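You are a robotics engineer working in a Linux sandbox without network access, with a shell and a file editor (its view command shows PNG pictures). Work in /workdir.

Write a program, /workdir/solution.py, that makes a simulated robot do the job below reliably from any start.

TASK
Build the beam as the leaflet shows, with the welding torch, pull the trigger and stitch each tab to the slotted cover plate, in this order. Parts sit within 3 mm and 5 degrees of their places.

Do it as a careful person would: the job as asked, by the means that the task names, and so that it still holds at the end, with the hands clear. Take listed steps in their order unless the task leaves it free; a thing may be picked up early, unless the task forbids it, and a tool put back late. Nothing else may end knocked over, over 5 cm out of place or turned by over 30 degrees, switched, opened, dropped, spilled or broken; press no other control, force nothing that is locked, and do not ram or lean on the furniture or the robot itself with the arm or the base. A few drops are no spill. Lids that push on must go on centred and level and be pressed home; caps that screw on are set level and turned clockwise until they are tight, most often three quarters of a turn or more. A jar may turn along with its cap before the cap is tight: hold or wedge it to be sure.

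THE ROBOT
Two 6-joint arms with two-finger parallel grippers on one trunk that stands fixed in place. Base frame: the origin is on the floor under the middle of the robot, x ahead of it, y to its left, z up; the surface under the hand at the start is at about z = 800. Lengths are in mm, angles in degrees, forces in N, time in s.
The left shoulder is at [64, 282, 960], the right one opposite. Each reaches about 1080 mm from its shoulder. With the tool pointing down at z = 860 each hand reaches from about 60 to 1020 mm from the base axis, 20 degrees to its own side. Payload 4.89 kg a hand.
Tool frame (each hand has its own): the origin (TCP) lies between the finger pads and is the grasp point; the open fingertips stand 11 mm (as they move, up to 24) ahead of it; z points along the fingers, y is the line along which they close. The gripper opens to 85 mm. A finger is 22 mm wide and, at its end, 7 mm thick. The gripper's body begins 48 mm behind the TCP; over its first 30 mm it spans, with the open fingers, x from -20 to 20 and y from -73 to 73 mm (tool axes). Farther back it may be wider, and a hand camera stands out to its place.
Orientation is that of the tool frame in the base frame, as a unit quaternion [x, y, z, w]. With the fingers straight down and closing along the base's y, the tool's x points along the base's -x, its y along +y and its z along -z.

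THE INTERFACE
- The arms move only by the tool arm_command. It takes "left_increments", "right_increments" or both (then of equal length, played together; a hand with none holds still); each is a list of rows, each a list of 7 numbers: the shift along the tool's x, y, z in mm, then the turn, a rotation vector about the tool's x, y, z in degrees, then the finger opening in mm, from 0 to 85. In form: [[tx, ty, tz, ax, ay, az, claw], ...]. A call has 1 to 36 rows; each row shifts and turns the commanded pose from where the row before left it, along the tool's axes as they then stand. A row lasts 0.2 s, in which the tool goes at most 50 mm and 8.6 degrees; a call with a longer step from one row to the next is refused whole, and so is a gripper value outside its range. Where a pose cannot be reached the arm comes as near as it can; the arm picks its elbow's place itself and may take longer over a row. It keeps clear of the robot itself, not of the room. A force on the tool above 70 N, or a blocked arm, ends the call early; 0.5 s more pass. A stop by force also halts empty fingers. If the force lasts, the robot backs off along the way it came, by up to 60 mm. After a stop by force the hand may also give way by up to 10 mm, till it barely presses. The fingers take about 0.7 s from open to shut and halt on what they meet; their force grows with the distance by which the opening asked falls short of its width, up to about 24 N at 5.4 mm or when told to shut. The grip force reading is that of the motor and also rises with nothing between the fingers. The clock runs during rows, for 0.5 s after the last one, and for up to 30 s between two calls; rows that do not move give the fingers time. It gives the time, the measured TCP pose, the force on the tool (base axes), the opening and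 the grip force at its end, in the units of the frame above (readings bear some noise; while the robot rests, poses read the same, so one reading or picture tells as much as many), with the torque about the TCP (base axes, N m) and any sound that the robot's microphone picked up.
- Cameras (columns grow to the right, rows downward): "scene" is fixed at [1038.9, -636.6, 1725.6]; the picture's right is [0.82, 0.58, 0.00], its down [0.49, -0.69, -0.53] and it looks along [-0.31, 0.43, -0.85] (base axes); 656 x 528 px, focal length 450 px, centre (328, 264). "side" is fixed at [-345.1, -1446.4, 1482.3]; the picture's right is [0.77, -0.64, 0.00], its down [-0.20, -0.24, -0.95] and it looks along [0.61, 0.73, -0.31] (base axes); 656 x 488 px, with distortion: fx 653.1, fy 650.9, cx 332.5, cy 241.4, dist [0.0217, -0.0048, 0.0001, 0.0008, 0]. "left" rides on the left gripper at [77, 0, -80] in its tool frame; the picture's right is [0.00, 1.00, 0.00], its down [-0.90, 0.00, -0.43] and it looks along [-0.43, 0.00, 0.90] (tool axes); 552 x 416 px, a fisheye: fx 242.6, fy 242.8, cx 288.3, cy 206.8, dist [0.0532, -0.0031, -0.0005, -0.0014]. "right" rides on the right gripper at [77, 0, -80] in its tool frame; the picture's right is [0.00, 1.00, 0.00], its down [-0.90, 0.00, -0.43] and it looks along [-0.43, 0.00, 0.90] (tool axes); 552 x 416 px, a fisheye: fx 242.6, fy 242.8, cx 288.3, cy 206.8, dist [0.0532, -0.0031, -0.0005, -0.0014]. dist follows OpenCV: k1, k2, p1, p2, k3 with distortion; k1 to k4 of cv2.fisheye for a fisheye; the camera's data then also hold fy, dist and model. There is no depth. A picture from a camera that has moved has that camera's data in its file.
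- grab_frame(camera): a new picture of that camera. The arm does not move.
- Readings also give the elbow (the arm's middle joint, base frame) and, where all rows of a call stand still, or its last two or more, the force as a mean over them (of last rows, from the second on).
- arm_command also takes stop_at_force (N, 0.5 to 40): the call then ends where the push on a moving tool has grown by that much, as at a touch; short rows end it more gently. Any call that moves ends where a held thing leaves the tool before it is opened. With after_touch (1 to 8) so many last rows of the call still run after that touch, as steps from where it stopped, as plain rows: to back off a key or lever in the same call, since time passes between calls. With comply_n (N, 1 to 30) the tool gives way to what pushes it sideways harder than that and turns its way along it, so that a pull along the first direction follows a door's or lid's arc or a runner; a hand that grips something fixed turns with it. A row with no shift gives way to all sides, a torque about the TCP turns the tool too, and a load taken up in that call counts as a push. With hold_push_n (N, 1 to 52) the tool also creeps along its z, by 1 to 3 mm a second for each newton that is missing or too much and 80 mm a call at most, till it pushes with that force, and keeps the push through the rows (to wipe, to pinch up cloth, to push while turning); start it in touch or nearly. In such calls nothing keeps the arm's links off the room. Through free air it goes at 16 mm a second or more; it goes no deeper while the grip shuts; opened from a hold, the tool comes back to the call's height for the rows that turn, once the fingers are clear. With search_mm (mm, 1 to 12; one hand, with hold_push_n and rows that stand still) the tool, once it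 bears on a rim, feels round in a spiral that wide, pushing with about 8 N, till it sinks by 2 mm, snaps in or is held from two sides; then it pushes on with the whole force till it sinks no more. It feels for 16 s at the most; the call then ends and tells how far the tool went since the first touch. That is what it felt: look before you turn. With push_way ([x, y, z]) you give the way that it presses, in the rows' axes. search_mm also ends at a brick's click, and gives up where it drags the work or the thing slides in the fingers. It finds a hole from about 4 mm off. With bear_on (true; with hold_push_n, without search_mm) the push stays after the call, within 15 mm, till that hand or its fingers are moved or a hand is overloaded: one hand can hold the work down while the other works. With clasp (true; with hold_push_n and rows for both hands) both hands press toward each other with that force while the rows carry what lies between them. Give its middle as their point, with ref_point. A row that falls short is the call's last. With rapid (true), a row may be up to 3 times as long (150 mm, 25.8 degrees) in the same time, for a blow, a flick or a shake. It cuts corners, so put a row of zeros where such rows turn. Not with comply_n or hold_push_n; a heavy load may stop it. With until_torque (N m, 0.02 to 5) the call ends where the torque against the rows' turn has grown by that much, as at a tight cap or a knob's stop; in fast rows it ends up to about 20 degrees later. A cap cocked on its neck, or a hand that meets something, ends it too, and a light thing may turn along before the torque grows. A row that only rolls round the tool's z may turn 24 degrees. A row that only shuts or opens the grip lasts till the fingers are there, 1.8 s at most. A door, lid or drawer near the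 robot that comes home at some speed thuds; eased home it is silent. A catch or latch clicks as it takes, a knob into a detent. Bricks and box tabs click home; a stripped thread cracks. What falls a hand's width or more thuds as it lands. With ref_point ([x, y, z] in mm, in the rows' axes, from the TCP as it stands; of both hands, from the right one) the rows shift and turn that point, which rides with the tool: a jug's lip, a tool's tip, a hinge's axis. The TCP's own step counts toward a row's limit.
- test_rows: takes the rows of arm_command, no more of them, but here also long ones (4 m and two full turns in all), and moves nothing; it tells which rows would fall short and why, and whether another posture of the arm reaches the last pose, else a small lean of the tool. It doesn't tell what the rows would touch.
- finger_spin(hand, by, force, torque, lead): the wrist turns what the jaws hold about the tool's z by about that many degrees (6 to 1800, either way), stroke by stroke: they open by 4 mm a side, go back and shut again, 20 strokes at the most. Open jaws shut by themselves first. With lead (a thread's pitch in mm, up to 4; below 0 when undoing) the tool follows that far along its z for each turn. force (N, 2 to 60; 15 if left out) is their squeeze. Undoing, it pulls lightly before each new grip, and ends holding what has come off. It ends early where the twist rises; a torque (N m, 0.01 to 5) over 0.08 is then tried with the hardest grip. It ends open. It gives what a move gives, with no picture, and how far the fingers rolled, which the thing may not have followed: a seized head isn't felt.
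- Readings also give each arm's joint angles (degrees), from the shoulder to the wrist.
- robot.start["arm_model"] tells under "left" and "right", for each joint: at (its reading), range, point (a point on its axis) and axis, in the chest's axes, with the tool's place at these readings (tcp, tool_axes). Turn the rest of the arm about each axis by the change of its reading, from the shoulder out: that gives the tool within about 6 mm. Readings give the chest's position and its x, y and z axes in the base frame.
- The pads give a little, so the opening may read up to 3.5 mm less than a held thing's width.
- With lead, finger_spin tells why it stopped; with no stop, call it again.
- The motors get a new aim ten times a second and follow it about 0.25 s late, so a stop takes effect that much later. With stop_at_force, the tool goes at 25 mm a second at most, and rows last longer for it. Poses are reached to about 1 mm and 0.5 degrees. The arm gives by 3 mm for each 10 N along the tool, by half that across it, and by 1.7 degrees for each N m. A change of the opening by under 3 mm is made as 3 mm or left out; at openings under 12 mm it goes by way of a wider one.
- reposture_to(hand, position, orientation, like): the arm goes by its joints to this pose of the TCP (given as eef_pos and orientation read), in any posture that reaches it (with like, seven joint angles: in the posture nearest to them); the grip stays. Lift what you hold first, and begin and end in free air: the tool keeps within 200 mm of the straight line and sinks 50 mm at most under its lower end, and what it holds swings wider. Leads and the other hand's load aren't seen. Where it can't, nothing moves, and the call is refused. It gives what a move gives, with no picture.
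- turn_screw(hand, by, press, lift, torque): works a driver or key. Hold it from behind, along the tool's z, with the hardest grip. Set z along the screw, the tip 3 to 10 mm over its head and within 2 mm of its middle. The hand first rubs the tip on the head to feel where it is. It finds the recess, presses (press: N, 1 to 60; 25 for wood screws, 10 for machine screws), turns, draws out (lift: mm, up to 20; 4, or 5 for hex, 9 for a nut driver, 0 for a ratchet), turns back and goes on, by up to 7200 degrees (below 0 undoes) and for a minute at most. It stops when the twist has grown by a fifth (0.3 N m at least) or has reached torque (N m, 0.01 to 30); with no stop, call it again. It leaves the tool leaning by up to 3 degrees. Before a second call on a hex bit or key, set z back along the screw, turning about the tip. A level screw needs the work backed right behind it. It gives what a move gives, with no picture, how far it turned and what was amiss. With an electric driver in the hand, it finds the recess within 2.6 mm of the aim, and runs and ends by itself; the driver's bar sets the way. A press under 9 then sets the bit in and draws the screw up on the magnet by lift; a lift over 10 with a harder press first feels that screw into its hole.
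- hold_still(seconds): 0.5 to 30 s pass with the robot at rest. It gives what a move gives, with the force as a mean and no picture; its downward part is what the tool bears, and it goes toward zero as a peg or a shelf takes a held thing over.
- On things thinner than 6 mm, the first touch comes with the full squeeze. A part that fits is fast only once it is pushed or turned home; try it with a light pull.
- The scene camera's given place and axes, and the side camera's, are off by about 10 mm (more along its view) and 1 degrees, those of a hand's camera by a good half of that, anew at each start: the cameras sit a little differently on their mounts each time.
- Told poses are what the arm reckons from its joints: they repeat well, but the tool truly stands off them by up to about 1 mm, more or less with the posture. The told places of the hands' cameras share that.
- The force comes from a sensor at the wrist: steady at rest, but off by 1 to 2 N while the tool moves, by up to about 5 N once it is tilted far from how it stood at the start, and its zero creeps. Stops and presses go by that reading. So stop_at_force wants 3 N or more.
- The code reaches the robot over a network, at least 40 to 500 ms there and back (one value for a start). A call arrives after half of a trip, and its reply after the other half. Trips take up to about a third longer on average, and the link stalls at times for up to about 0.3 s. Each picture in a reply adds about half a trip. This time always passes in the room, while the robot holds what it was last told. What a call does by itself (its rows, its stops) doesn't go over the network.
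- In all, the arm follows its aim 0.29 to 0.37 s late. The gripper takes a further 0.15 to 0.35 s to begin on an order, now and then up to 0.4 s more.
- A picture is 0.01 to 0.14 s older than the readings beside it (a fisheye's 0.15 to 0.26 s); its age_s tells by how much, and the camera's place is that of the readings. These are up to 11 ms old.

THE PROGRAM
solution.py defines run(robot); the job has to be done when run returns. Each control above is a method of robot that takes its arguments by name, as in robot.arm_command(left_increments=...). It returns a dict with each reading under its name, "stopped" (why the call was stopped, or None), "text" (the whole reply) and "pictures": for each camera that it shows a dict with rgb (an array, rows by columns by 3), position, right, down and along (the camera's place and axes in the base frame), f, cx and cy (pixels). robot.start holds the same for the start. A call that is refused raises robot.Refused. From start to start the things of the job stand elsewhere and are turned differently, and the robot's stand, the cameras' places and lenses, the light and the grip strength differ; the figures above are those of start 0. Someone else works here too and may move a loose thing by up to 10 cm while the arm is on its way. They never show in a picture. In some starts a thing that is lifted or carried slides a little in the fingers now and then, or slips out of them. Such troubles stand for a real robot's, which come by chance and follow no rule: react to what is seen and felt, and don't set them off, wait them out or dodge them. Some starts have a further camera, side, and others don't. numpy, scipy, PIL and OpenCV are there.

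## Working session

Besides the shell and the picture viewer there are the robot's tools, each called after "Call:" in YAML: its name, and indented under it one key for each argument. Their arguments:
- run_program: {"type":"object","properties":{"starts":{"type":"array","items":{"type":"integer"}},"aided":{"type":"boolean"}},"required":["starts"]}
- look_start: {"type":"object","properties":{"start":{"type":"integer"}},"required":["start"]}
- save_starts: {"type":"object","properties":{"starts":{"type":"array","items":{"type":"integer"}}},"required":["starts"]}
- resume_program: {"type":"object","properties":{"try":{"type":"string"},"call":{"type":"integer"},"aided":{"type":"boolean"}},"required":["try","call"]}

Start 0 reads:
time_s: 0.0
left_eef_pos: [643.0, 303.7, 1065.8]
left_orientation: [0.0, 1.0, 0.0, 0.001]
left_force: [0.0, 0.0, 0.0]
left_torque: [0.0, 0.0, 0.0]
left_grip_width: 85.1
left_finger_force: 0.1
left_joint angles: [-1.8, 12.6, 0.0, 87.3, 99.9, 90.0, -1.8]
left_elbow: [152.9, 416.0, 1375.0]
right_eef_pos: [537.1, -313.4, 1052.3]
right_orientation: [0.0, 1.0, 0.001, 0.0]
right_force: [0.0, 0.0, 0.0]
right_torque: [0.0, 0.0, 0.0]
right_grip_width: 85.1
right_finger_force: 0.0
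right_joint angles: [-3.3, -1.5, 0.0, 104.9, 103.4, 89.9, -3.3]
right_elbow: [48.9, -411.9, 1384.9]
chest position: [0.0, -0.1, 959.9]
chest axes: [[1.0, 0.0, 0.0], [0.0, 1.0, 0.0], [0.0, 0.0, 1.0]]
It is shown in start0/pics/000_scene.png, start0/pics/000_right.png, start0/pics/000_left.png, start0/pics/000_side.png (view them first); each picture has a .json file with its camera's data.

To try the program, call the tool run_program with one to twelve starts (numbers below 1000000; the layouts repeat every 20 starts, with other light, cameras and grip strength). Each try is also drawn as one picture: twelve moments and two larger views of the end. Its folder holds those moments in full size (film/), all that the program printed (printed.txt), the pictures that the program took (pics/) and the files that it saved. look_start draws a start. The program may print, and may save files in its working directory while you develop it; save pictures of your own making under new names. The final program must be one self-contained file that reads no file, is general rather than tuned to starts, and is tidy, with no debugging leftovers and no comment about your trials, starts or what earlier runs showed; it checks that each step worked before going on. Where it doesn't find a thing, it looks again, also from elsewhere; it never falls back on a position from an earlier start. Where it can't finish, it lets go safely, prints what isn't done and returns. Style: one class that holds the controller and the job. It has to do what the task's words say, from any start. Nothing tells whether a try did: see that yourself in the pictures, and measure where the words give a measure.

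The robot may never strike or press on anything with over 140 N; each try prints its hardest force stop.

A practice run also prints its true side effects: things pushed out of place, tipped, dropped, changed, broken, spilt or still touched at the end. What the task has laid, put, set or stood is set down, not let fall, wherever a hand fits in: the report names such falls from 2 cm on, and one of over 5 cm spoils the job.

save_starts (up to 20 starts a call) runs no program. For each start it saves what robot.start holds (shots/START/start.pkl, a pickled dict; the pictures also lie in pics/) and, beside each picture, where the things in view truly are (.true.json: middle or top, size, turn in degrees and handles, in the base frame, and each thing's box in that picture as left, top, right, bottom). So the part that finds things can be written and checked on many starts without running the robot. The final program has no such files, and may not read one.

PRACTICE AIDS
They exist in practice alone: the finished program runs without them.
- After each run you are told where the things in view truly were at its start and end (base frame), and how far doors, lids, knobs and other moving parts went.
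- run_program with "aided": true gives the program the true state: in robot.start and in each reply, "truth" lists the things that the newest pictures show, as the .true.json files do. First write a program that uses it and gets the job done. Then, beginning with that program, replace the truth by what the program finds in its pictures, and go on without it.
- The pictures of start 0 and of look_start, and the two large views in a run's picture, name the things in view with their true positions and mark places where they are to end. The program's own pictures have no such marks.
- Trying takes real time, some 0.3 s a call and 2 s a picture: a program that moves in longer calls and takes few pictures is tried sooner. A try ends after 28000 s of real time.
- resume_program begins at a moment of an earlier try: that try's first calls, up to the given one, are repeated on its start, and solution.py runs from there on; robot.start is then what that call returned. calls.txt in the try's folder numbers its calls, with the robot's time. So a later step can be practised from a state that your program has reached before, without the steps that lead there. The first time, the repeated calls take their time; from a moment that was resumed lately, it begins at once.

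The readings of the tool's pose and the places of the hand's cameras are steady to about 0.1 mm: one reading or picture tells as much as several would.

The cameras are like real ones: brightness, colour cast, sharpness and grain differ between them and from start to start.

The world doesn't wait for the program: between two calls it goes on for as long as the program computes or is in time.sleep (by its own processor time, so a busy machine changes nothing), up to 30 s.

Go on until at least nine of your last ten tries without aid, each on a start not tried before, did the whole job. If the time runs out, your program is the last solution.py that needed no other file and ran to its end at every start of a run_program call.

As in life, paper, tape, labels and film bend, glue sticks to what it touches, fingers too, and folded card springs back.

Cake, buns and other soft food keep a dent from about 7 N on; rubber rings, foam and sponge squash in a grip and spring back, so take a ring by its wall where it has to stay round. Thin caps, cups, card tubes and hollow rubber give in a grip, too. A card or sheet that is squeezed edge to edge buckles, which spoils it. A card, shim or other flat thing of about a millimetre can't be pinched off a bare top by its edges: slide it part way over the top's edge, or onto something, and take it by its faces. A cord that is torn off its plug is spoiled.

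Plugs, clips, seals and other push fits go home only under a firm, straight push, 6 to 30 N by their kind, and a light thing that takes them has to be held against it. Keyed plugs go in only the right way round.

```bash
cd /workdir; ls -laR . | head -50; for f in start0/pics/*.json; do echo $f; cat $f; echo; done
```

```text
.:
total 16
drwxr-xr-x  4 agent agent 4096 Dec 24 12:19 .
drwxr-xr-x 22 root  root  4096 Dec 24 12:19 ..
drwxr-xr-x  2 agent agent 4096 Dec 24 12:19 pics
drwxr-xr-x  3 agent agent 4096 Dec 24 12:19 start0

./pics:
total 8
drwxr-xr-x 2 agent agent 4096 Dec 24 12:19 .
drwxr-xr-x 4 agent agent 4096 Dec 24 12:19 ..

./start0:
total 12
drwxr-xr-x 3 agent agent 4096 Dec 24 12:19 .
drwxr-xr-x 4 agent agent 4096 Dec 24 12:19 ..
drwxr-xr-x 2 agent agent 4096 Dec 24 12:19 pics

./start0/pics:
total 1700
drwxr-xr-x 2 agent agent   4096 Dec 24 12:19 .
drwxr-xr-x 3 agent agent   4096 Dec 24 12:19 ..
-rw-r--r-- 1 agent agent    272 Jan  1  1970 000_left.json
-rw-r--r-- 1 agent agent 330648 Jan  1  1970 000_left.png
-rw-r--r-- 1 agent agent    272 Jan  1  1970 000_right.json
-rw-r--r-- 1 agent agent 324000 Jan  1  1970 000_right.png
-rw-r--r-- 1 agent agent    196 Jan  1  1970 000_scene.json
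-rw-r--r-- 1 agent agent 549910 Jan  1  1970 000_scene.png
-rw-r--r-- 1 agent agent    276 Jan  1  1970 000_side.json
-rw-r--r-- 1 agent agent 503773 Jan  1  1970 000_side.png
start0/pics/000_left.json
{"position": [564.8, 304.5, 1145.4], "right": [0.0015, 1.0, -0.001], "down": [0.9021, -0.0009, 0.4316], "along": [0.4316, -0.0015, -0.9021], "f": 242.6, "cx": 288.3, "cy": 206.8, "fy": 242.8, "dist": [0.0532, -0.0031, -0.0005, -0.0014], "model": "fisheye", "age_s": 0.176}
start0/pics/000_right.json
{"position": [459.7, -313.9, 1132.5], "right": [0.0011, 1.0, 0.0008], "down": [0.9023, -0.0013, 0.4312], "along": [0.4312, 0.0002, -0.9023], "f": 242.6, "cx": 288.3, "cy": 206.8, "fy": 242.8, "dist": [0.0532, -0.0031, -0.0005, -0.0014], "model": "fisheye", "age_s": 0.208}
start0/pics/000_scene.json
{"position": [1038.9, -636.6, 1725.6], "right": [0.8164, 0.5774, 0.0], "down": [0.4895, -0.6921, -0.5304], "along": [-0.3063, 0.4331, -0.8477], "f": 450.3, "cx": 328.0, "cy": 264.0, "age_s": 0.04}
start0/pics/000_side.json
{"position": [-345.1, -1446.4, 1482.3], "right": [0.7712, -0.6366, 0.0], "down": [-0.1951, -0.2363, -0.9519], "along": [0.606, 0.7341, -0.3064], "f": 653.1, "cx": 332.5, "cy": 241.4, "fy": 650.9, "dist": [0.0217, -0.0048, 0.0001, 0.0008, 0], "model": "radial", "age_s": 0.029}
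```

View /workdir/start0/pics/000_scene.png

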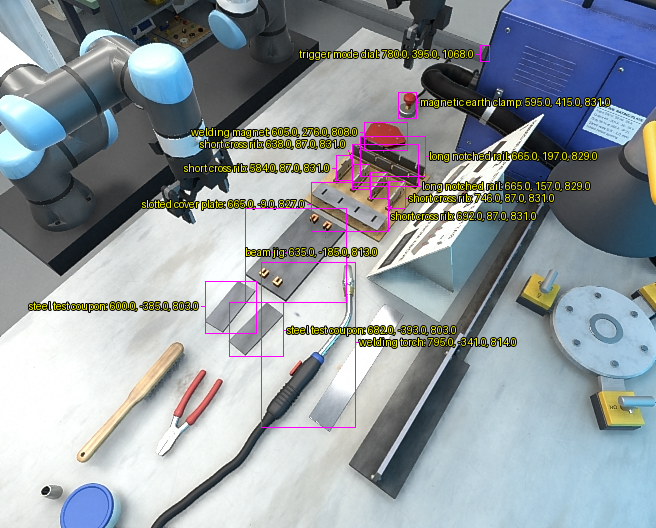

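View /workdir/start0/pics/000_right.png

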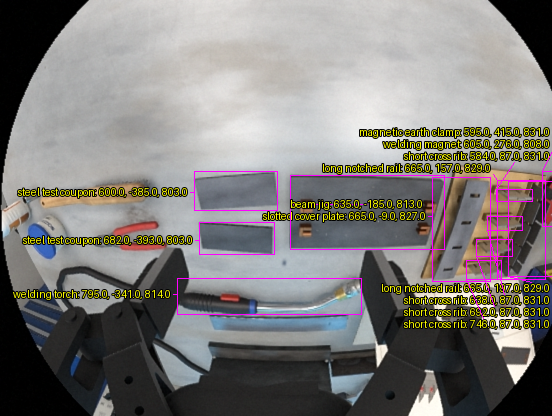

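View /workdir/start0/pics/000_left.png

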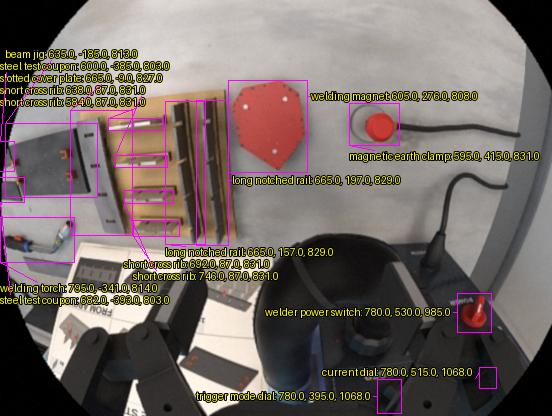

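View /workdir/start0/pics/000_side.png

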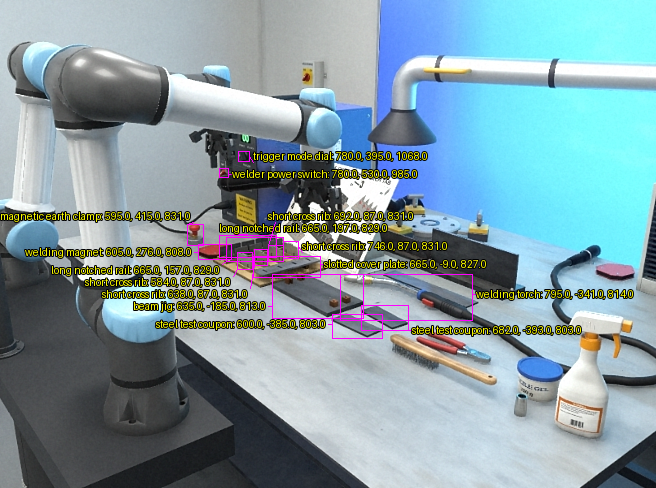

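Call:
save_starts:
  starts: [0,1,2,3,4,5,6,7,8,9,10,11,12,13,14,15,16,17,18,19]

```text
shots/0: start.pkl, pics/000_scene.true.json, pics/000_right.true.json, pics/000_left.true.json, pics/000_side.true.json
shots/1: start.pkl, pics/000_scene.true.json, pics/000_right.true.json, pics/000_left.true.json, pics/000_side.true.json
shots/2: start.pkl, pics/000_scene.true.json, pics/000_right.true.json, pics/000_left.true.json, pics/000_side.true.json
shots/3: start.pkl, pics/000_scene.true.json, pics/000_right.true.json, pics/000_left.true.json, pics/000_side.true.json
shots/4: start.pkl, pics/000_scene.true.json, pics/000_right.true.json, pics/000_left.true.json, pics/000_side.true.json
shots/5: start.pkl, pics/000_scene.true.json, pics/000_right.true.json, pics/000_left.true.json, pics/000_side.true.json
shots/6: start.pkl, pics/000_scene.true.json, pics/000_right.true.json, pics/000_left.true.json, pics/000_side.true.json
shots/7: start.pkl, pics/000_scene.true.json, pics/000_right.true.json, pics/000_left.true.json, pics/000_side.true.json
shots/8: start.pkl, pics/000_scene.true.json, pics/000_right.true.json, pics/000_left.true.json, pics/000_side.true.json
shots/9: start.pkl, pics/000_scene.true.json, pics/000_right.true.json, pics/000_left.true.json, pics/000_side.true.json
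shots/10: start.pkl, pics/000_scene.true.json, pics/000_right.true.json, pics/000_left.true.json, pics/000_side.true.json
shots/11: start.pkl, pics/000_scene.true.json, pics/000_right.true.json, pics/000_left.true.json, pics/000_side.true.json
shots/12: start.pkl, pics/000_scene.true.json, pics/000_right.true.json, pics/000_left.true.json, pics/000_side.true.json
shots/13: start.pkl, pics/000_scene.true.json, pics/000_right.true.json, pics/000_left.true.json, pics/000_side.true.json
shots/14: start.pkl, pics/000_scene.true.json, pics/000_right.true.json, pics/000_left.true.json, pics/000_side.true.json
shots/15: start.pkl, pics/000_scene.true.json, pics/000_right.true.json, pics/000_left.true.json, pics/000_side.true.json
shots/16: start.pkl, pics/000_scene.true.json, pics/000_right.true.json, pics/000_left.true.json, pics/000_side.true.json
shots/17: start.pkl, pics/000_scene.true.json, pics/000_right.true.json, pics/000_left.true.json, pics/000_side.true.json
shots/18: start.pkl, pics/000_scene.true.json, pics/000_right.true.json, pics/000_left.true.json, pics/000_side.true.json
shots/19: start.pkl, pics/000_scene.true.json, pics/000_right.true.json, pics/000_left.true.json, pics/000_side.true.json
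```

```bash
cd /workdir; nproc; free -g; python3 -c "import cv2,scipy,numpy,sys;print(cv2.__version__,scipy.__version__,numpy.__version__,sys.version)"; pip list 2>/dev/null | head -60
```

```text
2
               total        used        free      shared  buff/cache   available
Mem:               3           0           3           0           0           3
Swap:              0           0           0
4.12.0 1.16.1 2.3.5 3.13.15 (main, Aug  5 2026, 12:25:43) [GCC 15.3.0]
```

```bash
cd /workdir; ls shots/0 shots/0/pics; cat shots/0/pics/000_scene.true.json; echo; python3 -c "
import pickle
d=pickle.load(open('shots/0/start.pkl','rb'))
for k,v in d.items():
    if k=='pictures':
        for c,p in v.items(): print(c,{a:(b if a!='rgb' else b.shape) for a,b in p.items()})
    else: print(k,v)
"
```

```text
shots/0:
pics
start.pkl

shots/0/pics:
000_left.json
000_left.png
000_left.true.json
000_right.json
000_right.png
000_right.true.json
000_scene.json
000_scene.png
000_scene.true.json
000_side.json
000_side.png
000_side.true.json
{"time_s": 0.0, "things": [{"name": "long notched rail", "centre": [665.0, 197.0, 829.0], "size": [200.0, 4.0, 40.0], "yaw": 0.0, "tilt": 0, "foot_top_z": [809.0, 849.0], "box": [360, 136, 425, 176]}, {"name": "long notched rail", "centre": [665.0, 157.0, 829.0], "size": [200.0, 4.0, 40.0], "yaw": 0.0, "tilt": 0, "foot_top_z": [809.0, 849.0], "box": [352, 144, 418, 186]}, {"name": "short cross rib", "centre": [584.0, 87.0, 831.0], "size": [70.0, 4.0, 45.0], "yaw": -90.0, "tilt": 0, "foot_top_z": [809.0, 854.0], "box": [336, 155, 352, 180]}, {"name": "short cross rib", "centre": [638.0, 87.0, 831.0], "size": [70.0, 4.0, 45.0], "yaw": -90.0, "tilt": 0, "foot_top_z": [809.0, 854.0], "box": [352, 164, 369, 189]}, {"name": "short cross rib", "centre":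 [692.0, 87.0, 831.0], "size": [70.0, 4.0, 45.0], "yaw": -90.0, "tilt": 0, "foot_top_z": [809.0, 854.0], "box": [370, 172, 387, 198]}, {"name": "short cross rib", "centre": [746.0, 87.0, 831.0], "size": [70.0, 4.0, 45.0], "yaw": -90.0, "tilt": 0, "foot_top_z": [809.0, 854.0], "box": [388, 181, 405, 208]}, {"name": "slotted cover plate", "centre": [665.0, -9.0, 827.0], "size": [200.0, 50.0, 5.0], "yaw": 0.0, "tilt": 0, "foot_top_z": [825.0, 830.0], "box": [311, 182, 388, 231]}, {"name": "welding torch", "centre": [795.0, -341.0, 814.0], "size": [192.0, 31.0, 374.0], "yaw": -144.0, "tilt": 91, "foot_top_z": [792.0, 836.0], "handles": [[832.0, -461.0, 815.0]], "box": [261, 262, 355, 427]}, {"name": "trigger mode dial", "centre": [780.0, 395.0, 1068.0], "handles": [[773.0, 395.0, 1068.0]], "moves": "turns", "axis": [1.0, 0.0, 0.0], "pivot": [790.0, 395.0, 1068.0], "now": 0.0, "shut_open": [0.0, 70.0], "box": [480, 45, 489, 61]}, {"name": "current dial", "centre": [780.0, 515.0, 1068.0], "handles": [[773.0, 515.0, 1068.0]], "moves": "turns", "axis": [1.0, 0.0, 0.0], "pivot": [790.0, 515.0, 1068.0], "now": 100.0, "shut_open": [0.0, 200.0]}, {"name": "welding magnet", "centre": [605.0, 276.0, 808.0], "size": [120.0, 90.0, 15.0], "yaw": 10.0, "tilt": 0, "foot_top_z": [801.0, 816.0], "box": [364, 122, 407, 150]}, {"name": "steel test coupon", "centre": [600.0, -385.0, 803.0], "size": [120.0, 50.0, 6.0], "yaw": -86.0, "tilt": 0, "foot_top_z": [800.0, 806.0], "box": [205, 281, 256, 333]}, {"name": "magnetic earth clamp", "centre": [595.0, 415.0, 831.0], "size": [62.0, 52.0, 62.0], "yaw": -90.0, "tilt": 0, "foot_top_z": [800.0, 862.0], "box": [398, 92, 416, 118]}, {"name": "welder power switch", "centre": [780.0, 530.0, 985.0], "handles": [[773.0, 530.0, 985.0]], "moves": "turns", "axis":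 [1.0, 0.0, 0.0], "pivot": [790.0, 530.0, 985.0], "now": 90.0, "shut_open": [0.0, 90.0]}, {"name": "beam jig", "centre": [635.0, -185.0, 813.0], "size": [240.0, 120.0, 26.0], "yaw": -90.0, "tilt": 0, "foot_top_z": [800.0, 826.0], "box": [245, 208, 346, 302]}, {"name": "steel test coupon", "centre": [682.0, -393.0, 803.0], "size": [120.0, 50.0, 6.0], "yaw": -94.0, "tilt": 0, "foot_top_z": [800.0, 806.0], "box": [229, 302, 283, 356]}]}
stopped None
text time_s: 0.0
left_eef_pos: [643.0, 303.7, 1065.8]
left_orientation: [0.0, 1.0, 0.0, 0.001]
left_force: [0.0, 0.0, 0.0]
left_torque: [0.0, 0.0, 0.0]
left_grip_width: 85.1
left_finger_force: 0.1
left_joint angles: [-1.8, 12.6, 0.0, 87.3, 99.9, 90.0, -1.8]
left_elbow: [152.9, 416.0, 1375.0]
right_eef_pos: [537.1, -313.4, 1052.3]
right_orientation: [0.0, 1.0, 0.001, 0.0]
right_force: [0.0, 0.0, 0.0]
right_torque: [0.0, 0.0, 0.0]
right_grip_width: 85.1
right_finger_force: 0.0
right_joint angles: [-3.3, -1.5, 0.0, 104.9, 103.4, 89.9, -3.3]
right_elbow: [48.9, -411.9, 1384.9]
chest position: [0.0, -0.1, 959.9]
chest axes: [[1.0, 0.0, 0.0], [0.0, 1.0, 0.0], [0.0, 0.0, 1.0]]
time_s 0.0
left_eef_pos [643.0, 303.7, 1065.8]
left_orientation [0.0, 1.0, 0.0, 0.001]
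left_force [0.0, 0.0, 0.0]
left_torque [0.0, 0.0, 0.0]
left_grip_width 85.1
left_finger_force 0.1
left_joint angles [-1.8, 12.6, 0.0, 87.3, 99.9, 90.0, -1.8]
left_elbow [152.9, 416.0, 1375.0]
right_eef_pos [537.1, -313.4, 1052.3]
right_orientation [0.0, 1.0, 0.001, 0.0]
right_force [0.0, 0.0, 0.0]
right_torque [0.0, 0.0, 0.0]
right_grip_width 85.1
right_finger_force 0.0
right_joint angles [-3.3, -1.5, 0.0, 104.9, 103.4, 89.9, -3.3]
right_elbow [48.9, -411.9, 1384.9]
chest position [0.0, -0.1, 959.9]
chest axes [[1.0, 0.0, 0.0], [0.0, 1.0, 0.0], [0.0, 0.0, 1.0]]
scene {'position': array([1038.9, -636.6, 1725.6]), 'right': array([0.8164, 0.5774, 0.    ]), 'down': array([ 0.4895, -0.6921, -0.5304]), 'along': array([-0.3063,  0.4331, -0.8477]), 'f': 450.3, 'cx': 328.0, 'cy': 264.0, 'age_s': 0.04, 'rgb': (528, 656, 3)}
right {'position': array([ 459.7, -313.9, 1132.5]), 'right': array([1.1e-03, 1.0e+00, 8.0e-04]), 'down': array([ 0.9023, -0.0013,  0.4312]), 'along': array([ 4.312e-01,  2.000e-04, -9.023e-01]), 'f': 242.6, 'cx': 288.3, 'cy': 206.8, 'fy': 242.8, 'dist': array([ 0.0532, -0.0031, -0.0005, -0.0014]), 'model': 'fisheye', 'age_s': 0.208, 'rgb': (416, 552, 3)}
left {'position': array([ 564.8,  304.5, 1145.4]), 'right': array([ 0.0015,  1.    , -0.001 ]), 'down': array([ 9.021e-01, -9.000e-04,  4.316e-01]), 'along': array([ 0.4316, -0.0015, -0.9021]), 'f': 242.6, 'cx': 288.3, 'cy': 206.8, 'fy': 242.8, 'dist': array([ 0.0532, -0.0031, -0.0005, -0.0014]), 'model': 'fisheye', 'age_s': 0.176, 'rgb': (416, 552, 3)}
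side {'position': array([ -345.1, -1446.4,  1482.3]), 'right': array([ 0.7712, -0.6366,  0.    ]), 'down': array([-0.1951, -0.2363, -0.9519]), 'along': array([ 0.606 ,  0.7341, -0.3064]), 'f': 653.1, 'cx': 332.5, 'cy': 241.4, 'fy': 650.9, 'dist': array([ 0.0217, -0.0048,  0.0001,  0.0008,  0.    ]), 'model': 'radial', 'age_s': 0.029, 'rgb': (488, 656, 3)}
arm_model {'left': {'at': [-1.76, 12.6, 0.0, 87.26, 99.95, 89.96, -1.76], 'range': [[-170.0, 170.0], [-95.0, 112.0], [0.0, 0.0], [2.0, 164.0], [-66.0, 273.0], [-170.0, 170.0], [-175.0, 175.0]], 'point': [[60.0, 420.0, 0.0], [64.2, 282.1, 0.0], [64.2, 282.1, 0.0], [152.9, 415.8, 414.8], [538.9, 427.7, 347.6], [542.8, 300.7, 347.6], [642.9, 303.7, 247.8]], 'axis': [[0.0, 0.0, -1.0], [-0.0306, 0.9995, 0.0], [0.0, 0.0, 0.0], [-0.0306, 0.9995, 0.0], [0.0306, -0.9995, 0.0], [0.9995, 0.0306, 0.0015], [-0.0015, 0.0007, 1.0]], 'slides': [False, False, False, False, False, False, False], 'tcp': [643.1, 303.6, 105.7], 'tool_axes': [[-1.0, 0.0001, -0.0015], [0.0001, 1.0, -0.0007], [0.0015, -0.0007, -1.0]]}, 'right': {'at': [-3.34, -1.53, 0.0, 104.89, 103.4, 89.94, -3.34], 'range': [[-170.0, 170.0], [-95.0, 112.0], [0.0, 0.0], [2.0, 164.0], [-66.0, 273.0], [-170.0, 170.0], [-175.0, 175.0]], 'point': [[60.0, -420.0, 0.0], [68.0, -282.2, 0.0], [68.0, -282.2, 0.0], [49.1, -412.4, 424.8], [429.8, -434.6, 334.2], [437.2, -307.8, 334.2], [537.1, -313.5, 234.3]], 'axis': [[0.0, 0.0, 1.0], [0.0583, 0.9983, 0.0], [0.0, 0.0, 0.0], [0.0583, 0.9983, 0.0], [-0.0583, -0.9983, 0.0], [-0.9983, 0.0583, -0.0006], [0.0007, 0.0011, -1.0]], 'slides': [False, False, False, False, False, False, False], 'tcp': [537.2, -313.4, 92.3], 'tool_axes': [[-1.0, 0.0, -0.0007], [0.0, 1.0, 0.0011], [0.0007, 0.0011, -1.0]]}}
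```

```bash
cd /workdir; python3 -c "
import json,glob,pickle
for s in range(20):
    T={}
    for f in glob.glob(f'shots/{s}/pics/*.true.json'):
        for t in json.load(open(f))['things']:
            T[(t['name'],tuple(t['centre']))]=t
    d=pickle.load(open(f'shots/{s}/start.pkl','rb'))
    print('--',s,list(d['pictures']),d['left_eef_pos'],d['right_eef_pos'],d['chest position'])
    for k in sorted(T):
        t=T[k]
        if 'coupon' in k[0]: continue
        print('   ',k[0],t['centre'],t.get('size',''),t.get('yaw',''),t.get('tilt',''),t.get('now',''), t.get('handles','') if 'torch' in k[0] else '')
" > /tmp/truth.txt; head -100 /tmp/truth.txt
python3 -c "
from PIL import Image
import numpy as np
for k in range(2):
  W=Image.new('RGB',(656*3,528*2))
  for i in range(6):
    W.paste(Image.open(f'shots/{i+6*k}/pics/000_scene.png'),(656*(i%3),528*(i//3)))
  W.save(f'pics/m{k}.png')
"
```

```text
-- 0 ['scene', 'right', 'left', 'side'] [643.0, 303.7, 1065.8] [537.1, -313.4, 1052.3] [0.0, -0.1, 959.9]
    beam jig [635.0, -185.0, 813.0] [240.0, 120.0, 26.0] -90.0 0  
    current dial [780.0, 515.0, 1068.0]    100.0 
    long notched rail [665.0, 157.0, 829.0] [200.0, 4.0, 40.0] 0.0 0  
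    long notched rail [665.0, 197.0, 829.0] [200.0, 4.0, 40.0] 0.0 0  
    magnetic earth clamp [595.0, 415.0, 831.0] [62.0, 52.0, 62.0] -90.0 0  
    short cross rib [584.0, 87.0, 831.0] [70.0, 4.0, 45.0] -90.0 0  
    short cross rib [638.0, 87.0, 831.0] [70.0, 4.0, 45.0] -90.0 0  
    short cross rib [692.0, 87.0, 831.0] [70.0, 4.0, 45.0] -90.0 0  
    short cross rib [746.0, 87.0, 831.0] [70.0, 4.0, 45.0] -90.0 0  
    slotted cover plate [665.0, -9.0, 827.0] [200.0, 50.0, 5.0] 0.0 0  
    trigger mode dial [780.0, 395.0, 1068.0]    0.0 
    welder power switch [780.0, 530.0, 985.0]    90.0 
    welding magnet [605.0, 276.0, 808.0] [120.0, 90.0, 15.0] 10.0 0  
    welding torch [795.0, -341.0, 814.0] [192.0, 31.0, 374.0] -144.0 91  [[832.0, -461.0, 815.0]]
-- 1 ['scene', 'right', 'left', 'side'] [690.8, 295.8, 1049.6] [567.1, -210.8, 1059.0] [-0.0, -0.0, 960.1]
    beam jig [585.0, -85.0, 813.0] [240.0, 120.0, 26.0] -90.0 0  
    beam parts board [615.0, 185.0, 812.0] [260.0, 230.0, 25.0] -90.0 0  
    gas test button [733.0, 562.0, 985.0]    -0.0 
    leaflet [865.0, 160.0, 933.0] [420.0, 193.0, 265.0] -90.0 0  
    long notched rail [615.0, 257.0, 829.0] [200.0, 4.0, 40.0] 0.0 0  
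    long notched rail [615.0, 297.0, 829.0] [200.0, 4.0, 40.0] 0.0 0  
    short cross rib [534.0, 187.0, 831.0] [70.0, 4.0, 45.0] -90.0 0  
    short cross rib [588.0, 187.0, 831.0] [70.0, 4.0, 45.0] -90.0 0  
    short cross rib [642.0, 187.0, 831.0] [70.0, 4.0, 45.0] -90.0 0  
    short cross rib [696.0, 187.0, 831.0] [70.0, 4.0, 45.0] -90.0 0  
    slotted cover plate [615.0, 91.0, 827.0] [200.0, 50.0, 5.0] 0.0 0  
    trigger mode dial [730.0, 495.0, 1068.0]    0.0 
    welding magnet [555.0, 376.0, 808.0] [120.0, 90.0, 15.0] 10.0 0  
    welding torch [745.0, -241.0, 814.0] [192.0, 31.0, 374.0] -144.0 91  [[782.0, -361.0, 815.0]]
-- 2 ['scene', 'right', 'left', 'side'] [528.2, 188.0, 1104.5] [576.7, -273.5, 1133.9] [0.0, -0.0, 959.9]
    beam jig [585.0, -135.0, 813.0] [240.0, 120.0, 26.0] -90.0 0  
    beam parts board [603.0, 133.0, 812.0] [260.0, 230.0, 25.0] -89.0 0  
    gas nozzle [720.0, -117.0, 813.0] [23.0, 22.0, 37.0] -144.0 91  
    long notched rail [601.0, 245.0, 829.0] [200.0, 4.0, 40.0] 1.0 0  
    long notched rail [602.0, 205.0, 829.0] [200.0, 4.0, 40.0] 1.0 0  
    short cross rib [522.0, 134.0, 831.0] [70.0, 4.0, 45.0] -89.0 0  
    short cross rib [576.0, 135.0, 831.0] [70.0, 4.0, 45.0] -89.0 0  
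    short cross rib [630.0, 135.0, 831.0] [70.0, 4.0, 45.0] -89.0 0  
    short cross rib [684.0, 136.0, 831.0] [70.0, 4.0, 45.0] -89.0 0  
    slotted cover plate [604.0, 39.0, 827.0] [200.0, 50.0, 5.0] 1.0 0  
    torch trigger [761.0, -368.0, 815.0]    -0.0 
    trigger mode dial [730.0, 445.0, 1068.0]    0.0 
    welding magnet [555.0, 326.0, 808.0] [120.0, 90.0, 15.0] 10.0 0  
    welding torch [745.0, -291.0, 814.0] [192.0, 31.0, 374.0] -144.0 91  [[782.0, -411.0, 815.0]]
-- 3 ['scene', 'right', 'left', 'side'] [510.7, 231.6, 1136.6] [591.4, -169.3, 1112.2] [-0.1, -0.1, 959.9]
    beam jig [585.0, -135.0, 813.0] [240.0, 120.0, 26.0] -90.0 0  
    beam parts board [615.0, 135.0, 812.0] [260.0, 230.0, 25.0] -90.0 0  
    gas nozzle [720.0, -117.0, 813.0] [23.0, 22.0, 37.0] -144.0 91  
    gas test button [733.0, 512.0, 985.0]    -0.0 
    long notched rail [615.0, 207.0, 829.0] [200.0, 4.0, 40.0] 0.0 0  
    long notched rail [615.0, 247.0, 829.0] [200.0, 4.0, 40.0] 0.0 0  
    short cross rib [534.0, 137.0, 831.0] [70.0, 4.0, 45.0] -90.0 0  
    short cross rib [588.0, 137.0, 831.0] [70.0, 4.0, 45.0] -90.0 0  
    short cross rib [642.0, 137.0, 831.0] [70.0, 4.0, 45.0] -90.0 0  
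    short cross rib [696.0, 137.0, 831.0] [70.0, 4.0, 45.0] -90.0 0  
    slotted cover plate [615.0, 41.0, 827.0] [200.0, 50.0, 5.0] 0.0 0  
    trigger mode dial [730.0, 445.0, 1068.0]    0.0 
    welding magnet [555.0, 326.0, 808.0] [120.0, 90.0, 15.0] 10.0 0  
    welding torch [745.0, -291.0, 814.0] [192.0, 31.0, 374.0] -144.0 91  [[782.0, -411.0, 815.0]]
-- 4 ['scene', 'right', 'left', 'side'] [504.9, 313.5, 1060.0] [554.0, -85.9, 1045.0] [0.1, 0.1, 959.9]
    beam jig [685.0, -35.0, 813.0] [240.0, 120.0, 26.0] -90.0 0  
    beam parts board [715.0, 235.0, 812.0] [260.0, 230.0, 25.0] -90.0 0  
    gas nozzle [820.0, -17.0, 813.0] [23.0, 22.0, 37.0] -144.0 91  
    long notched rail [715.0, 307.0, 829.0] [200.0, 4.0, 40.0] 0.0 0  
    long notched rail [715.0, 347.0, 829.0] [200.0, 4.0, 40.0] 0.0 0  
    magnetic earth clamp [645.0, 565.0, 831.0] [62.0, 52.0, 62.0] -90.0 0  
    short cross rib [634.0, 237.0, 831.0] [70.0, 4.0, 45.0] -90.0 0  
    short cross rib [688.0, 237.0, 831.0] [70.0, 4.0, 45.0] -90.0 0  
    short cross rib [742.0, 237.0, 831.0] [70.0, 4.0, 45.0] -90.0 0  
    short cross rib [796.0, 237.0, 831.0] [70.0, 4.0, 45.0] -90.0 0  
    slotted cover plate [715.0, 141.0, 827.0] [200.0, 50.0, 5.0] 0.0 0  
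    trigger mode dial [830.0, 545.0, 1068.0]    0.0 
    welding magnet [655.0, 426.0, 808.0] [120.0, 90.0, 15.0] 10.0 0  
    welding torch [845.0, -191.0, 814.0] [192.0, 31.0, 374.0] -144.0 91  [[882.0, -311.0, 815.0]]
-- 5 ['scene', 'right', 'left', 'side'] [535.5, 165.4, 1122.8] [561.4, -293.2, 1048.0] [0.0, -0.1, 960.1]
    beam jig [685.0, -185.0, 813.0] [240.0, 120.0, 26.0] -90.0 0  
    beam parts board [715.0, 85.0, 812.0] [260.0, 230.0, 25.0] -90.0 0  
    gas nozzle [820.0, -167.0, 813.0] [23.0, 22.0, 37.0] -144.0 91  
    long notched rail [715.0, 157.0, 829.0] [200.0, 4.0, 40.0] 0.0 0  
    long notched rail [715.0, 197.0, 829.0] [200.0, 4.0, 40.0] 0.0 0  
    short cross rib [634.0, 87.0, 831.0] [70.0, 4.0, 45.0] -90.0 0  
    short cross rib [688.0, 87.0, 831.0] [70.0, 4.0, 45.0] -90.0 0  
    short cross rib [742.0, 87.0, 831.0] [70.0, 4.0, 45.0] -90.0 0  
    short cross rib [796.0, 87.0, 831.0] [70.0, 4.0, 45.0] -90.0 0  
    slotted cover plate [715.0, -9.0, 827.0] [200.0, 50.0, 5.0] 0.0 0  
    torch trigger [861.0, -417.0, 815.0]    -0.0 
    trigger mode dial [830.0, 395.0, 1068.0]    0.0 
    welding magnet [655.0, 276.0, 808.0] [120.0, 90.0, 15.0] 10.0 0  
    welding torch [845.0, -341.0, 814.0] [192.0, 31.0, 374.0] -144.0 91  [[882.0, -461.0, 815.0]]
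-- 6 ['scene', 'right', 'left', 'side'] [597.2, 338.6, 1147.0] [549.2, -111.7, 1044.1] [-0.0, -0.0, 960.0]
    beam jig [585.0, -35.0, 813.0] [240.0, 120.0, 26.0] -90.0 0  
    gas nozzle [720.0, -17.0, 813.0] [23.0, 22.0, 37.0] -144.0 91  
    gas test button [733.0, 612.0, 985.0]    -0.0 
    long notched rail [615.0, 307.0, 829.0] [200.0, 4.0, 40.0] 0.0 0  
    long notched rail [615.0, 347.0, 829.0] [200.0, 4.0, 40.0] 0.0 0  
    short cross rib [534.0, 237.0, 831.0] [70.0, 4.0, 45.0] -90.0 0  
    short cross rib [588.0, 237.0, 831.0] [70.0, 4.0, 45.0] -90.0 0  
    short cross rib [642.0, 237.0, 831.0] [70.0, 4.0, 45.0] -90.0 0  
    short cross rib [696.0, 237.0, 831.0] [70.0, 4.0, 45.0] -90.0 0  
```

View /workdir/pics/m0.png

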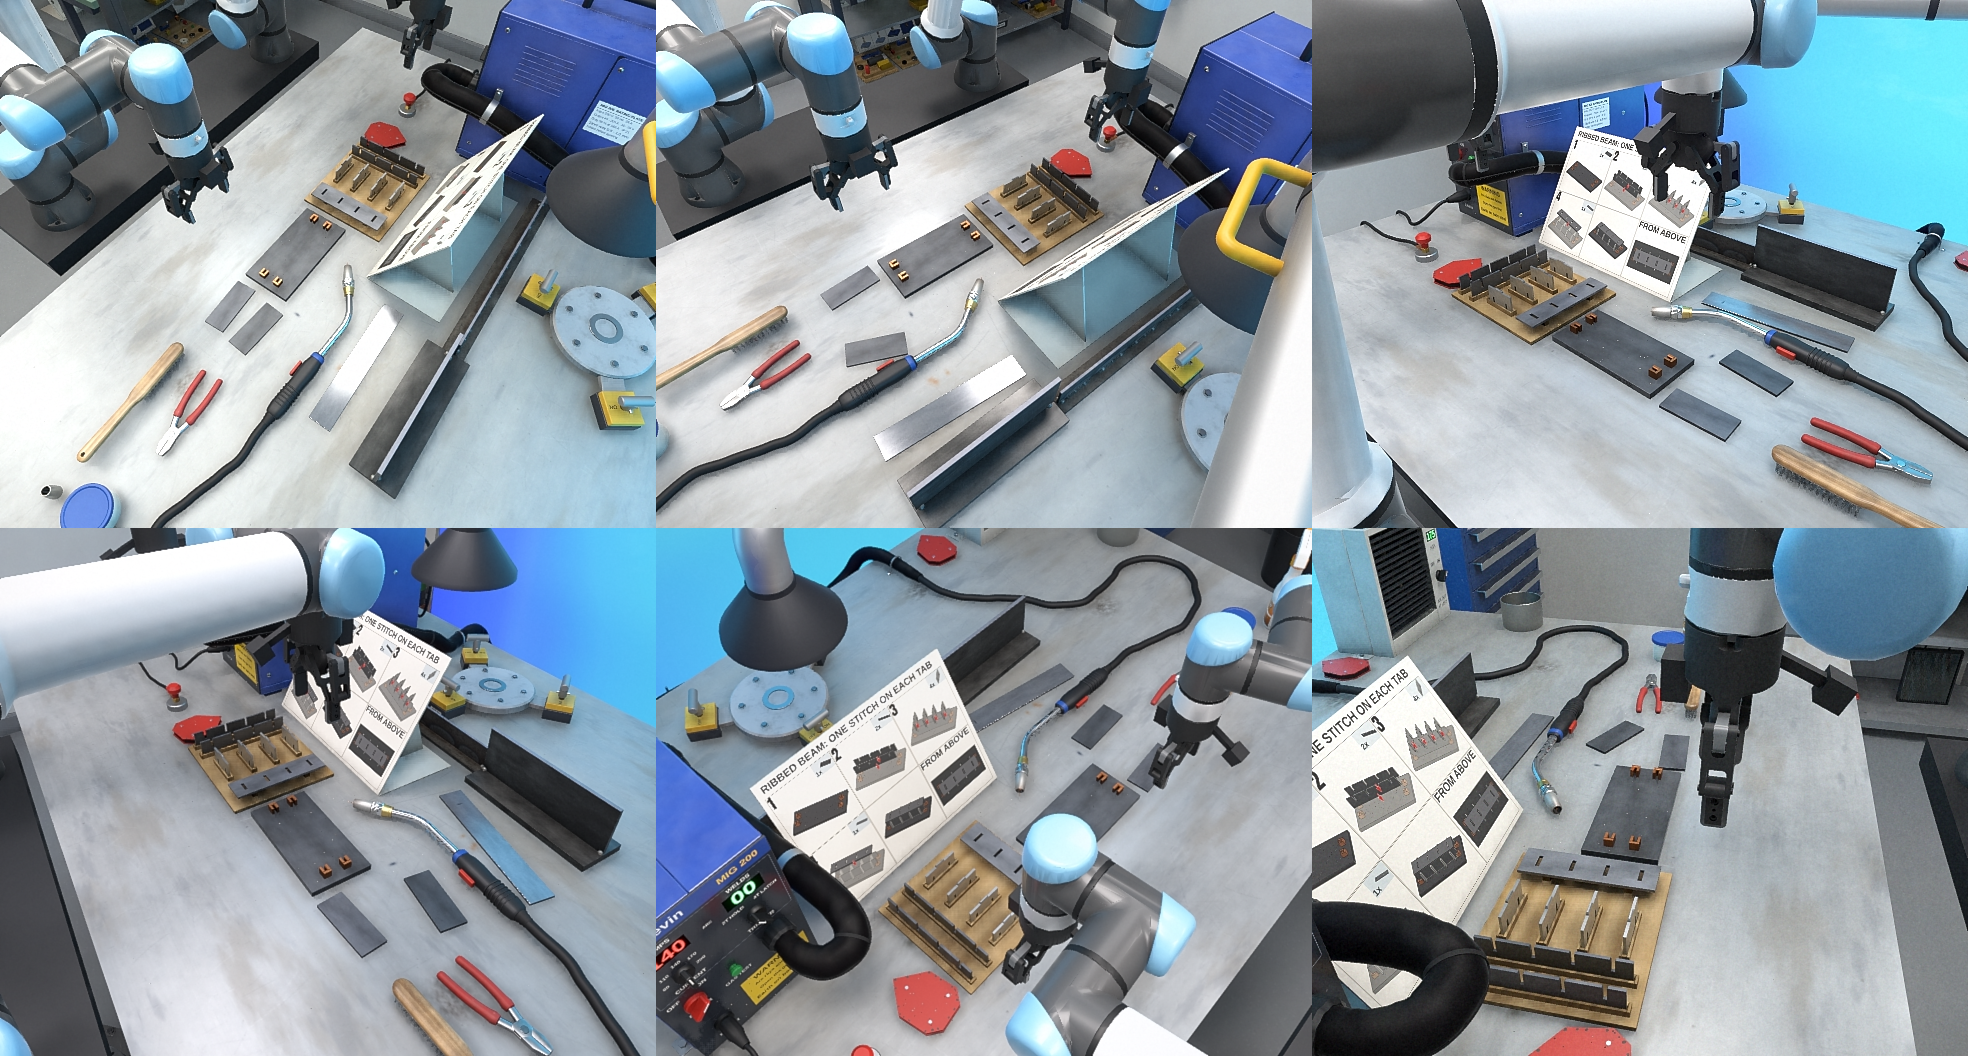

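```bash
cd /workdir; python3 -c "
import json,glob,pickle
import numpy as np
for s in range(20):
    T={}
    for f in glob.glob(f'shots/{s}/pics/*.true.json'):
        for t in json.load(open(f))['things']:
            T[(t['name'],tuple(t['centre']))]=t
    d=pickle.load(open(f'shots/{s}/start.pkl','rb'))
    g=lambda n:[t for k,t in sorted(T.items()) if k[0]==n]
    f=lambda n:' '.join(str([int(x) for x in t['centre'][:2]]+[t.get('yaw',t.get('now'))]) for t in g(n))
    print(s,len(d['pictures']),'jig',f('beam jig'),'cov',f('slotted cover plate'),'torch',f('welding torch'),'leaf',f('leaflet'),'coup',f('steel test coupon'),'dial',f('trigger mode dial'),'pw',f('welder power switch'), 'nribs',len(g('short cross rib')),len(g('long notched rail')), d['pictures']['scene']['position'], d['pictures']['left']['f'])
names={}
for f in glob.glob(f'shots/*/pics/*.true.json'):
    for t in json.load(open(f))['things']:
        names.setdefault(t['name'],(f,t))
for n,t in names.items(): print(t)
"
```

```text
0 4 jig [635, -185, -90.0] cov [665, -9, 0.0] torch [795, -341, -144.0] leaf  coup [600, -385, -86.0] [682, -393, -94.0] dial [780, 395, 0.0] pw [780, 530, 90.0] nribs 4 2 [1038.9 -636.6 1725.6] 242.6
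1 4 jig [585, -85, -90.0] cov [615, 91, 0.0] torch [745, -241, -144.0] leaf [865, 160, -90.0] coup [550, -285, -86.0] [713, -313, -113.0] dial [730, 495, 0.0] pw  nribs 4 2 [1177.2 -406.5 1657.7] 242.6
2 4 jig [585, -135, -90.0] cov [604, 39, 1.0] torch [745, -291, -144.0] leaf  coup [550, -335, -86.0] [695, -348, -95.0] dial [730, 445, 0.0] pw  nribs 4 2 [ -12.1 -696.3 1426.6] 242.6
3 4 jig [585, -135, -90.0] cov [615, 41, 0.0] torch [745, -291, -144.0] leaf  coup [550, -335, -86.0] [693, -368, -99.0] dial [730, 445, 0.0] pw  nribs 4 2 [ 238.5 -798.1 1533.5] 242.6
4 4 jig [685, -35, -90.0] cov [715, 141, 0.0] torch [845, -191, -144.0] leaf  coup [650, -235, -86.0] [800, -244, -88.0] dial [830, 545, 0.0] pw  nribs 4 2 [ 299.4  635.7 2019.1] 242.6
5 4 jig [685, -185, -90.0] cov [715, -9, 0.0] torch [845, -341, -144.0] leaf  coup [650, -385, -86.0] [773, -418, -118.0] dial [830, 395, 0.0] pw  nribs 4 2 [ 524.1  632.  1448.6] 242.6
6 4 jig [585, -35, -90.0] cov [615, 141, 0.0] torch [745, -191, -144.0] leaf  coup [550, -235, -86.0] [658, -241, -109.0] dial [730, 545, 0.0] pw  nribs 4 2 [1276.2 -287.6 1607.1] 242.6
7 4 jig [635, -135, -90.0] cov [665, 41, 0.0] torch [795, -291, -144.0] leaf  coup [600, -335, -86.0] [693, -356, -102.0] dial [780, 445, 0.0] pw  nribs 4 2 [ 882.2 -629.  1753. ] 242.6
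8 4 jig [585, -135, -90.0] cov [615, 41, 0.0] torch [745, -291, -144.0] leaf  coup [550, -335, -86.0] [645, -361, -85.0] dial  pw  nribs 4 2 [ 378.2  661.2 1467.2] 242.6
9 4 jig [635, -85, -90.0] cov [665, 91, 0.0] torch [795, -241, -144.0] leaf  coup  dial [780, 495, 0.0] pw [780, 630, 90.0] nribs 4 2 [1271.9 -547.8 1536.8] 242.6
10 4 jig [585, -85, -90.0] cov [615, 91, 0.0] torch [745, -241, -144.0] leaf  coup [550, -285, -86.0] dial [730, 495, 0.0] pw [730, 630, 90.0] nribs 4 2 [1022.4 -702.  1558.1] 242.6
11 4 jig [635, -85, -90.0] cov [665, 91, 0.0] torch [795, -241, -144.0] leaf  coup [600, -285, -86.0] [747, -308, -112.0] dial [780, 495, 0.0] pw  nribs 4 2 [ 405.4  729.2 1420.6] 242.6
12 4 jig [685, 15, -90.0] cov [715, 191, 0.0] torch [845, -141, -144.0] leaf  coup [650, -185, -86.0] [810, -208, -114.0] dial [830, 595, 0.0] pw  nribs 4 2 [ 510.3  796.4 1499. ] 242.6
13 4 jig [585, -85, -90.0] cov [608, 88, -1.0] torch [745, -241, -144.0] leaf  coup  dial [730, 495, 0.0] pw [730, 630, 90.0] nribs 4 2 [ 523.2 -884.3 1452. ] 242.6
14 4 jig [635, -135, -90.0] cov [665, 41, 0.0] torch [795, -291, -144.0] leaf  coup [600, -335, -86.0] [686, -356, -82.0] dial [780, 445, 0.0] pw  nribs 4 2 [ 171.5 -785.7 1448.1] 242.6
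15 4 jig [735, -135, -90.0] cov [765, 41, 0.0] torch [895, -291, -144.0] leaf  coup [700, -335, -86.0] [850, -356, -109.0] dial [880, 445, 0.0] pw  nribs 4 2 [1313.9 -256.2 1743.2] 242.6
16 4 jig [635, -35, -90.0] cov [665, 141, 0.0] torch [795, -191, -144.0] leaf [915, 210, -90.0] coup [600, -235, -86.0] dial [780, 545, 0.0] pw  nribs 4 2 [  -47.2 -1269.1  1888.4] 242.6
17 4 jig [585, -35, -90.0] cov [615, 141, 0.0] torch [745, -191, -144.0] leaf  coup [550, -235, -86.0] [646, -255, -71.0] dial [730, 545, 0.0] pw  nribs 4 2 [1211.2 -104.4 1704.1] 242.6
18 4 jig [585, -135, -90.0] cov [615, 41, 0.0] torch [745, -291, -144.0] leaf  coup [550, -335, -86.0] [652, -342, -89.0] dial [730, 445, 0.0] pw  nribs 4 2 [1048.5  470.9 1582.5] 242.6
19 4 jig [585, -85, -90.0] cov [615, 91, 0.0] torch [745, -241, -144.0] leaf  coup [550, -285, -86.0] [696, -307, -82.0] dial [730, 495, 0.0] pw  nribs 4 2 [1070.5 -713.6 1506.1] 242.6
('shots/3/pics/000_side.true.json', {'name': 'long notched rail', 'centre': [615.0, 247.0, 829.0], 'size': [200.0, 4.0, 40.0], 'yaw': 0.0, 'tilt': 0, 'foot_top_z': [809.0, 849.0], 'box': [144, 150, 174, 262]})
('shots/3/pics/000_side.true.json', {'name': 'short cross rib', 'centre': [534.0, 137.0, 831.0], 'size': [70.0, 4.0, 45.0], 'yaw': -90.0, 'tilt': 0, 'foot_top_z': [809.0, 854.0], 'box': [190, 251, 234, 262]})
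('shots/3/pics/000_side.true.json', {'name': 'slotted cover plate', 'centre': [615.0, 41.0, 827.0], 'size': [200.0, 50.0, 5.0], 'yaw': 0.0, 'tilt': 0, 'foot_top_z': [825.0, 830.0], 'box': [251, 167, 296, 277]})
('shots/3/pics/000_side.true.json', {'name': 'welding torch', 'centre': [745.0, -291.0, 814.0], 'size': [192.0, 31.0, 374.0], 'yaw': -144.0, 'tilt': 91, 'foot_top_z': [792.0, 836.0], 'handles': [[782.0, -411.0, 815.0]], 'box': [353, 154, 566, 188]})
('shots/3/pics/000_side.true.json', {'name': 'beam jig', 'centre': [585.0, -135.0, 813.0], 'size': [240.0, 120.0, 26.0], 'yaw': -90.0, 'tilt': 0, 'foot_top_z': [800.0, 826.0], 'box': [298, 212, 434, 294]})
('shots/3/pics/000_side.true.json', {'name': 'trigger mode dial', 'centre': [730.0, 445.0, 1068.0], 'handles': [[723.0, 445.0, 1068.0]], 'moves': 'turns', 'axis': [1.0, 0.0, 0.0], 'pivot': [740.0, 445.0, 1068.0], 'now': 0.0, 'shut_open': [0.0, 70.0], 'box': [-1, 54, 13, 78]})
('shots/3/pics/000_side.true.json', {'name': 'gas nozzle', 'centre': [720.0, -117.0, 813.0], 'size': [23.0, 22.0, 37.0], 'yaw': -144.0, 'tilt': 91, 'foot_top_z': [802.0, 825.0]})
('shots/3/pics/000_side.true.json', {'name': 'welding magnet', 'centre': [555.0, 326.0, 808.0], 'size': [120.0, 90.0, 15.0], 'yaw': 10.0, 'tilt': 0, 'foot_top_z': [801.0, 816.0], 'box': [85, 207, 140, 269]})
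('shots/3/pics/000_side.true.json', {'name': 'steel test coupon', 'centre': [550.0, -335.0, 803.0], 'size': [120.0, 50.0, 6.0], 'yaw': -86.0, 'tilt': 0, 'foot_top_z': [800.0, 806.0], 'box': [444, 274, 513, 303]})
('shots/3/pics/000_side.true.json', {'name': 'beam parts board', 'centre': [615.0, 135.0, 812.0], 'size': [260.0, 230.0, 25.0], 'yaw': -90.0, 'tilt': 0, 'foot_top_z': [800.0, 825.0], 'box': [140, 150, 303, 288]})
('shots/3/pics/000_side.true.json', {'name': 'gas test button', 'centre': [733.0, 512.0, 985.0], 'moves': 'slides', 'axis': [1.0, 0.0, 0.0], 'now': -0.0, 'shut_open': [0.0, 4.0]})
('shots/8/pics/000_side.true.json', {'name': 'torch trigger', 'centre': [761.0, -368.0, 815.0], 'moves': 'slides', 'axis': [1.0, -0.04, 0.04], 'now': -0.0, 'shut_open': [0.0, 4.0], 'box': [381, 347, 386, 362]})
('shots/9/pics/000_side.true.json', {'name': 'magnetic earth clamp', 'centre': [595.0, 515.0, 831.0], 'size': [62.0, 52.0, 62.0], 'yaw': -90.0, 'tilt': 0, 'foot_top_z': [800.0, 862.0]})
('shots/9/pics/000_side.true.json', {'name': 'current dial', 'centre': [780.0, 615.0, 1068.0], 'handles': [[773.0, 615.0, 1068.0]], 'moves': 'turns', 'axis': [1.0, 0.0, 0.0], 'pivot': [790.0, 615.0, 1068.0], 'now': 100.0, 'shut_open': [0.0, 200.0], 'box': [5, 307, 27, 326]})
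('shots/9/pics/000_side.true.json', {'name': 'welder power switch', 'centre': [780.0, 630.0, 985.0], 'handles': [[773.0, 630.0, 985.0]], 'moves': 'turns', 'axis': [1.0, 0.0, 0.0], 'pivot': [790.0, 630.0, 985.0], 'now': 90.0, 'shut_open': [0.0, 90.0], 'box': [25, 320, 46, 340]})
('shots/13/pics/000_side.true.json', {'name': 'earth plug', 'centre': [708.0, 620.0, 875.0], 'size': [27.0, 27.0, 52.0], 'yaw': -90.0, 'tilt': 90, 'foot_top_z': [861.0, 888.0]})
('shots/16/pics/000_side.true.json', {'name': 'leaflet', 'centre': [915.0, 210.0, 933.0], 'size': [420.0, 193.0, 265.0], 'yaw': -90.0, 'tilt': 0, 'foot_top_z': [800.0, 1065.0], 'box': [395, 76, 521, 273]})
```

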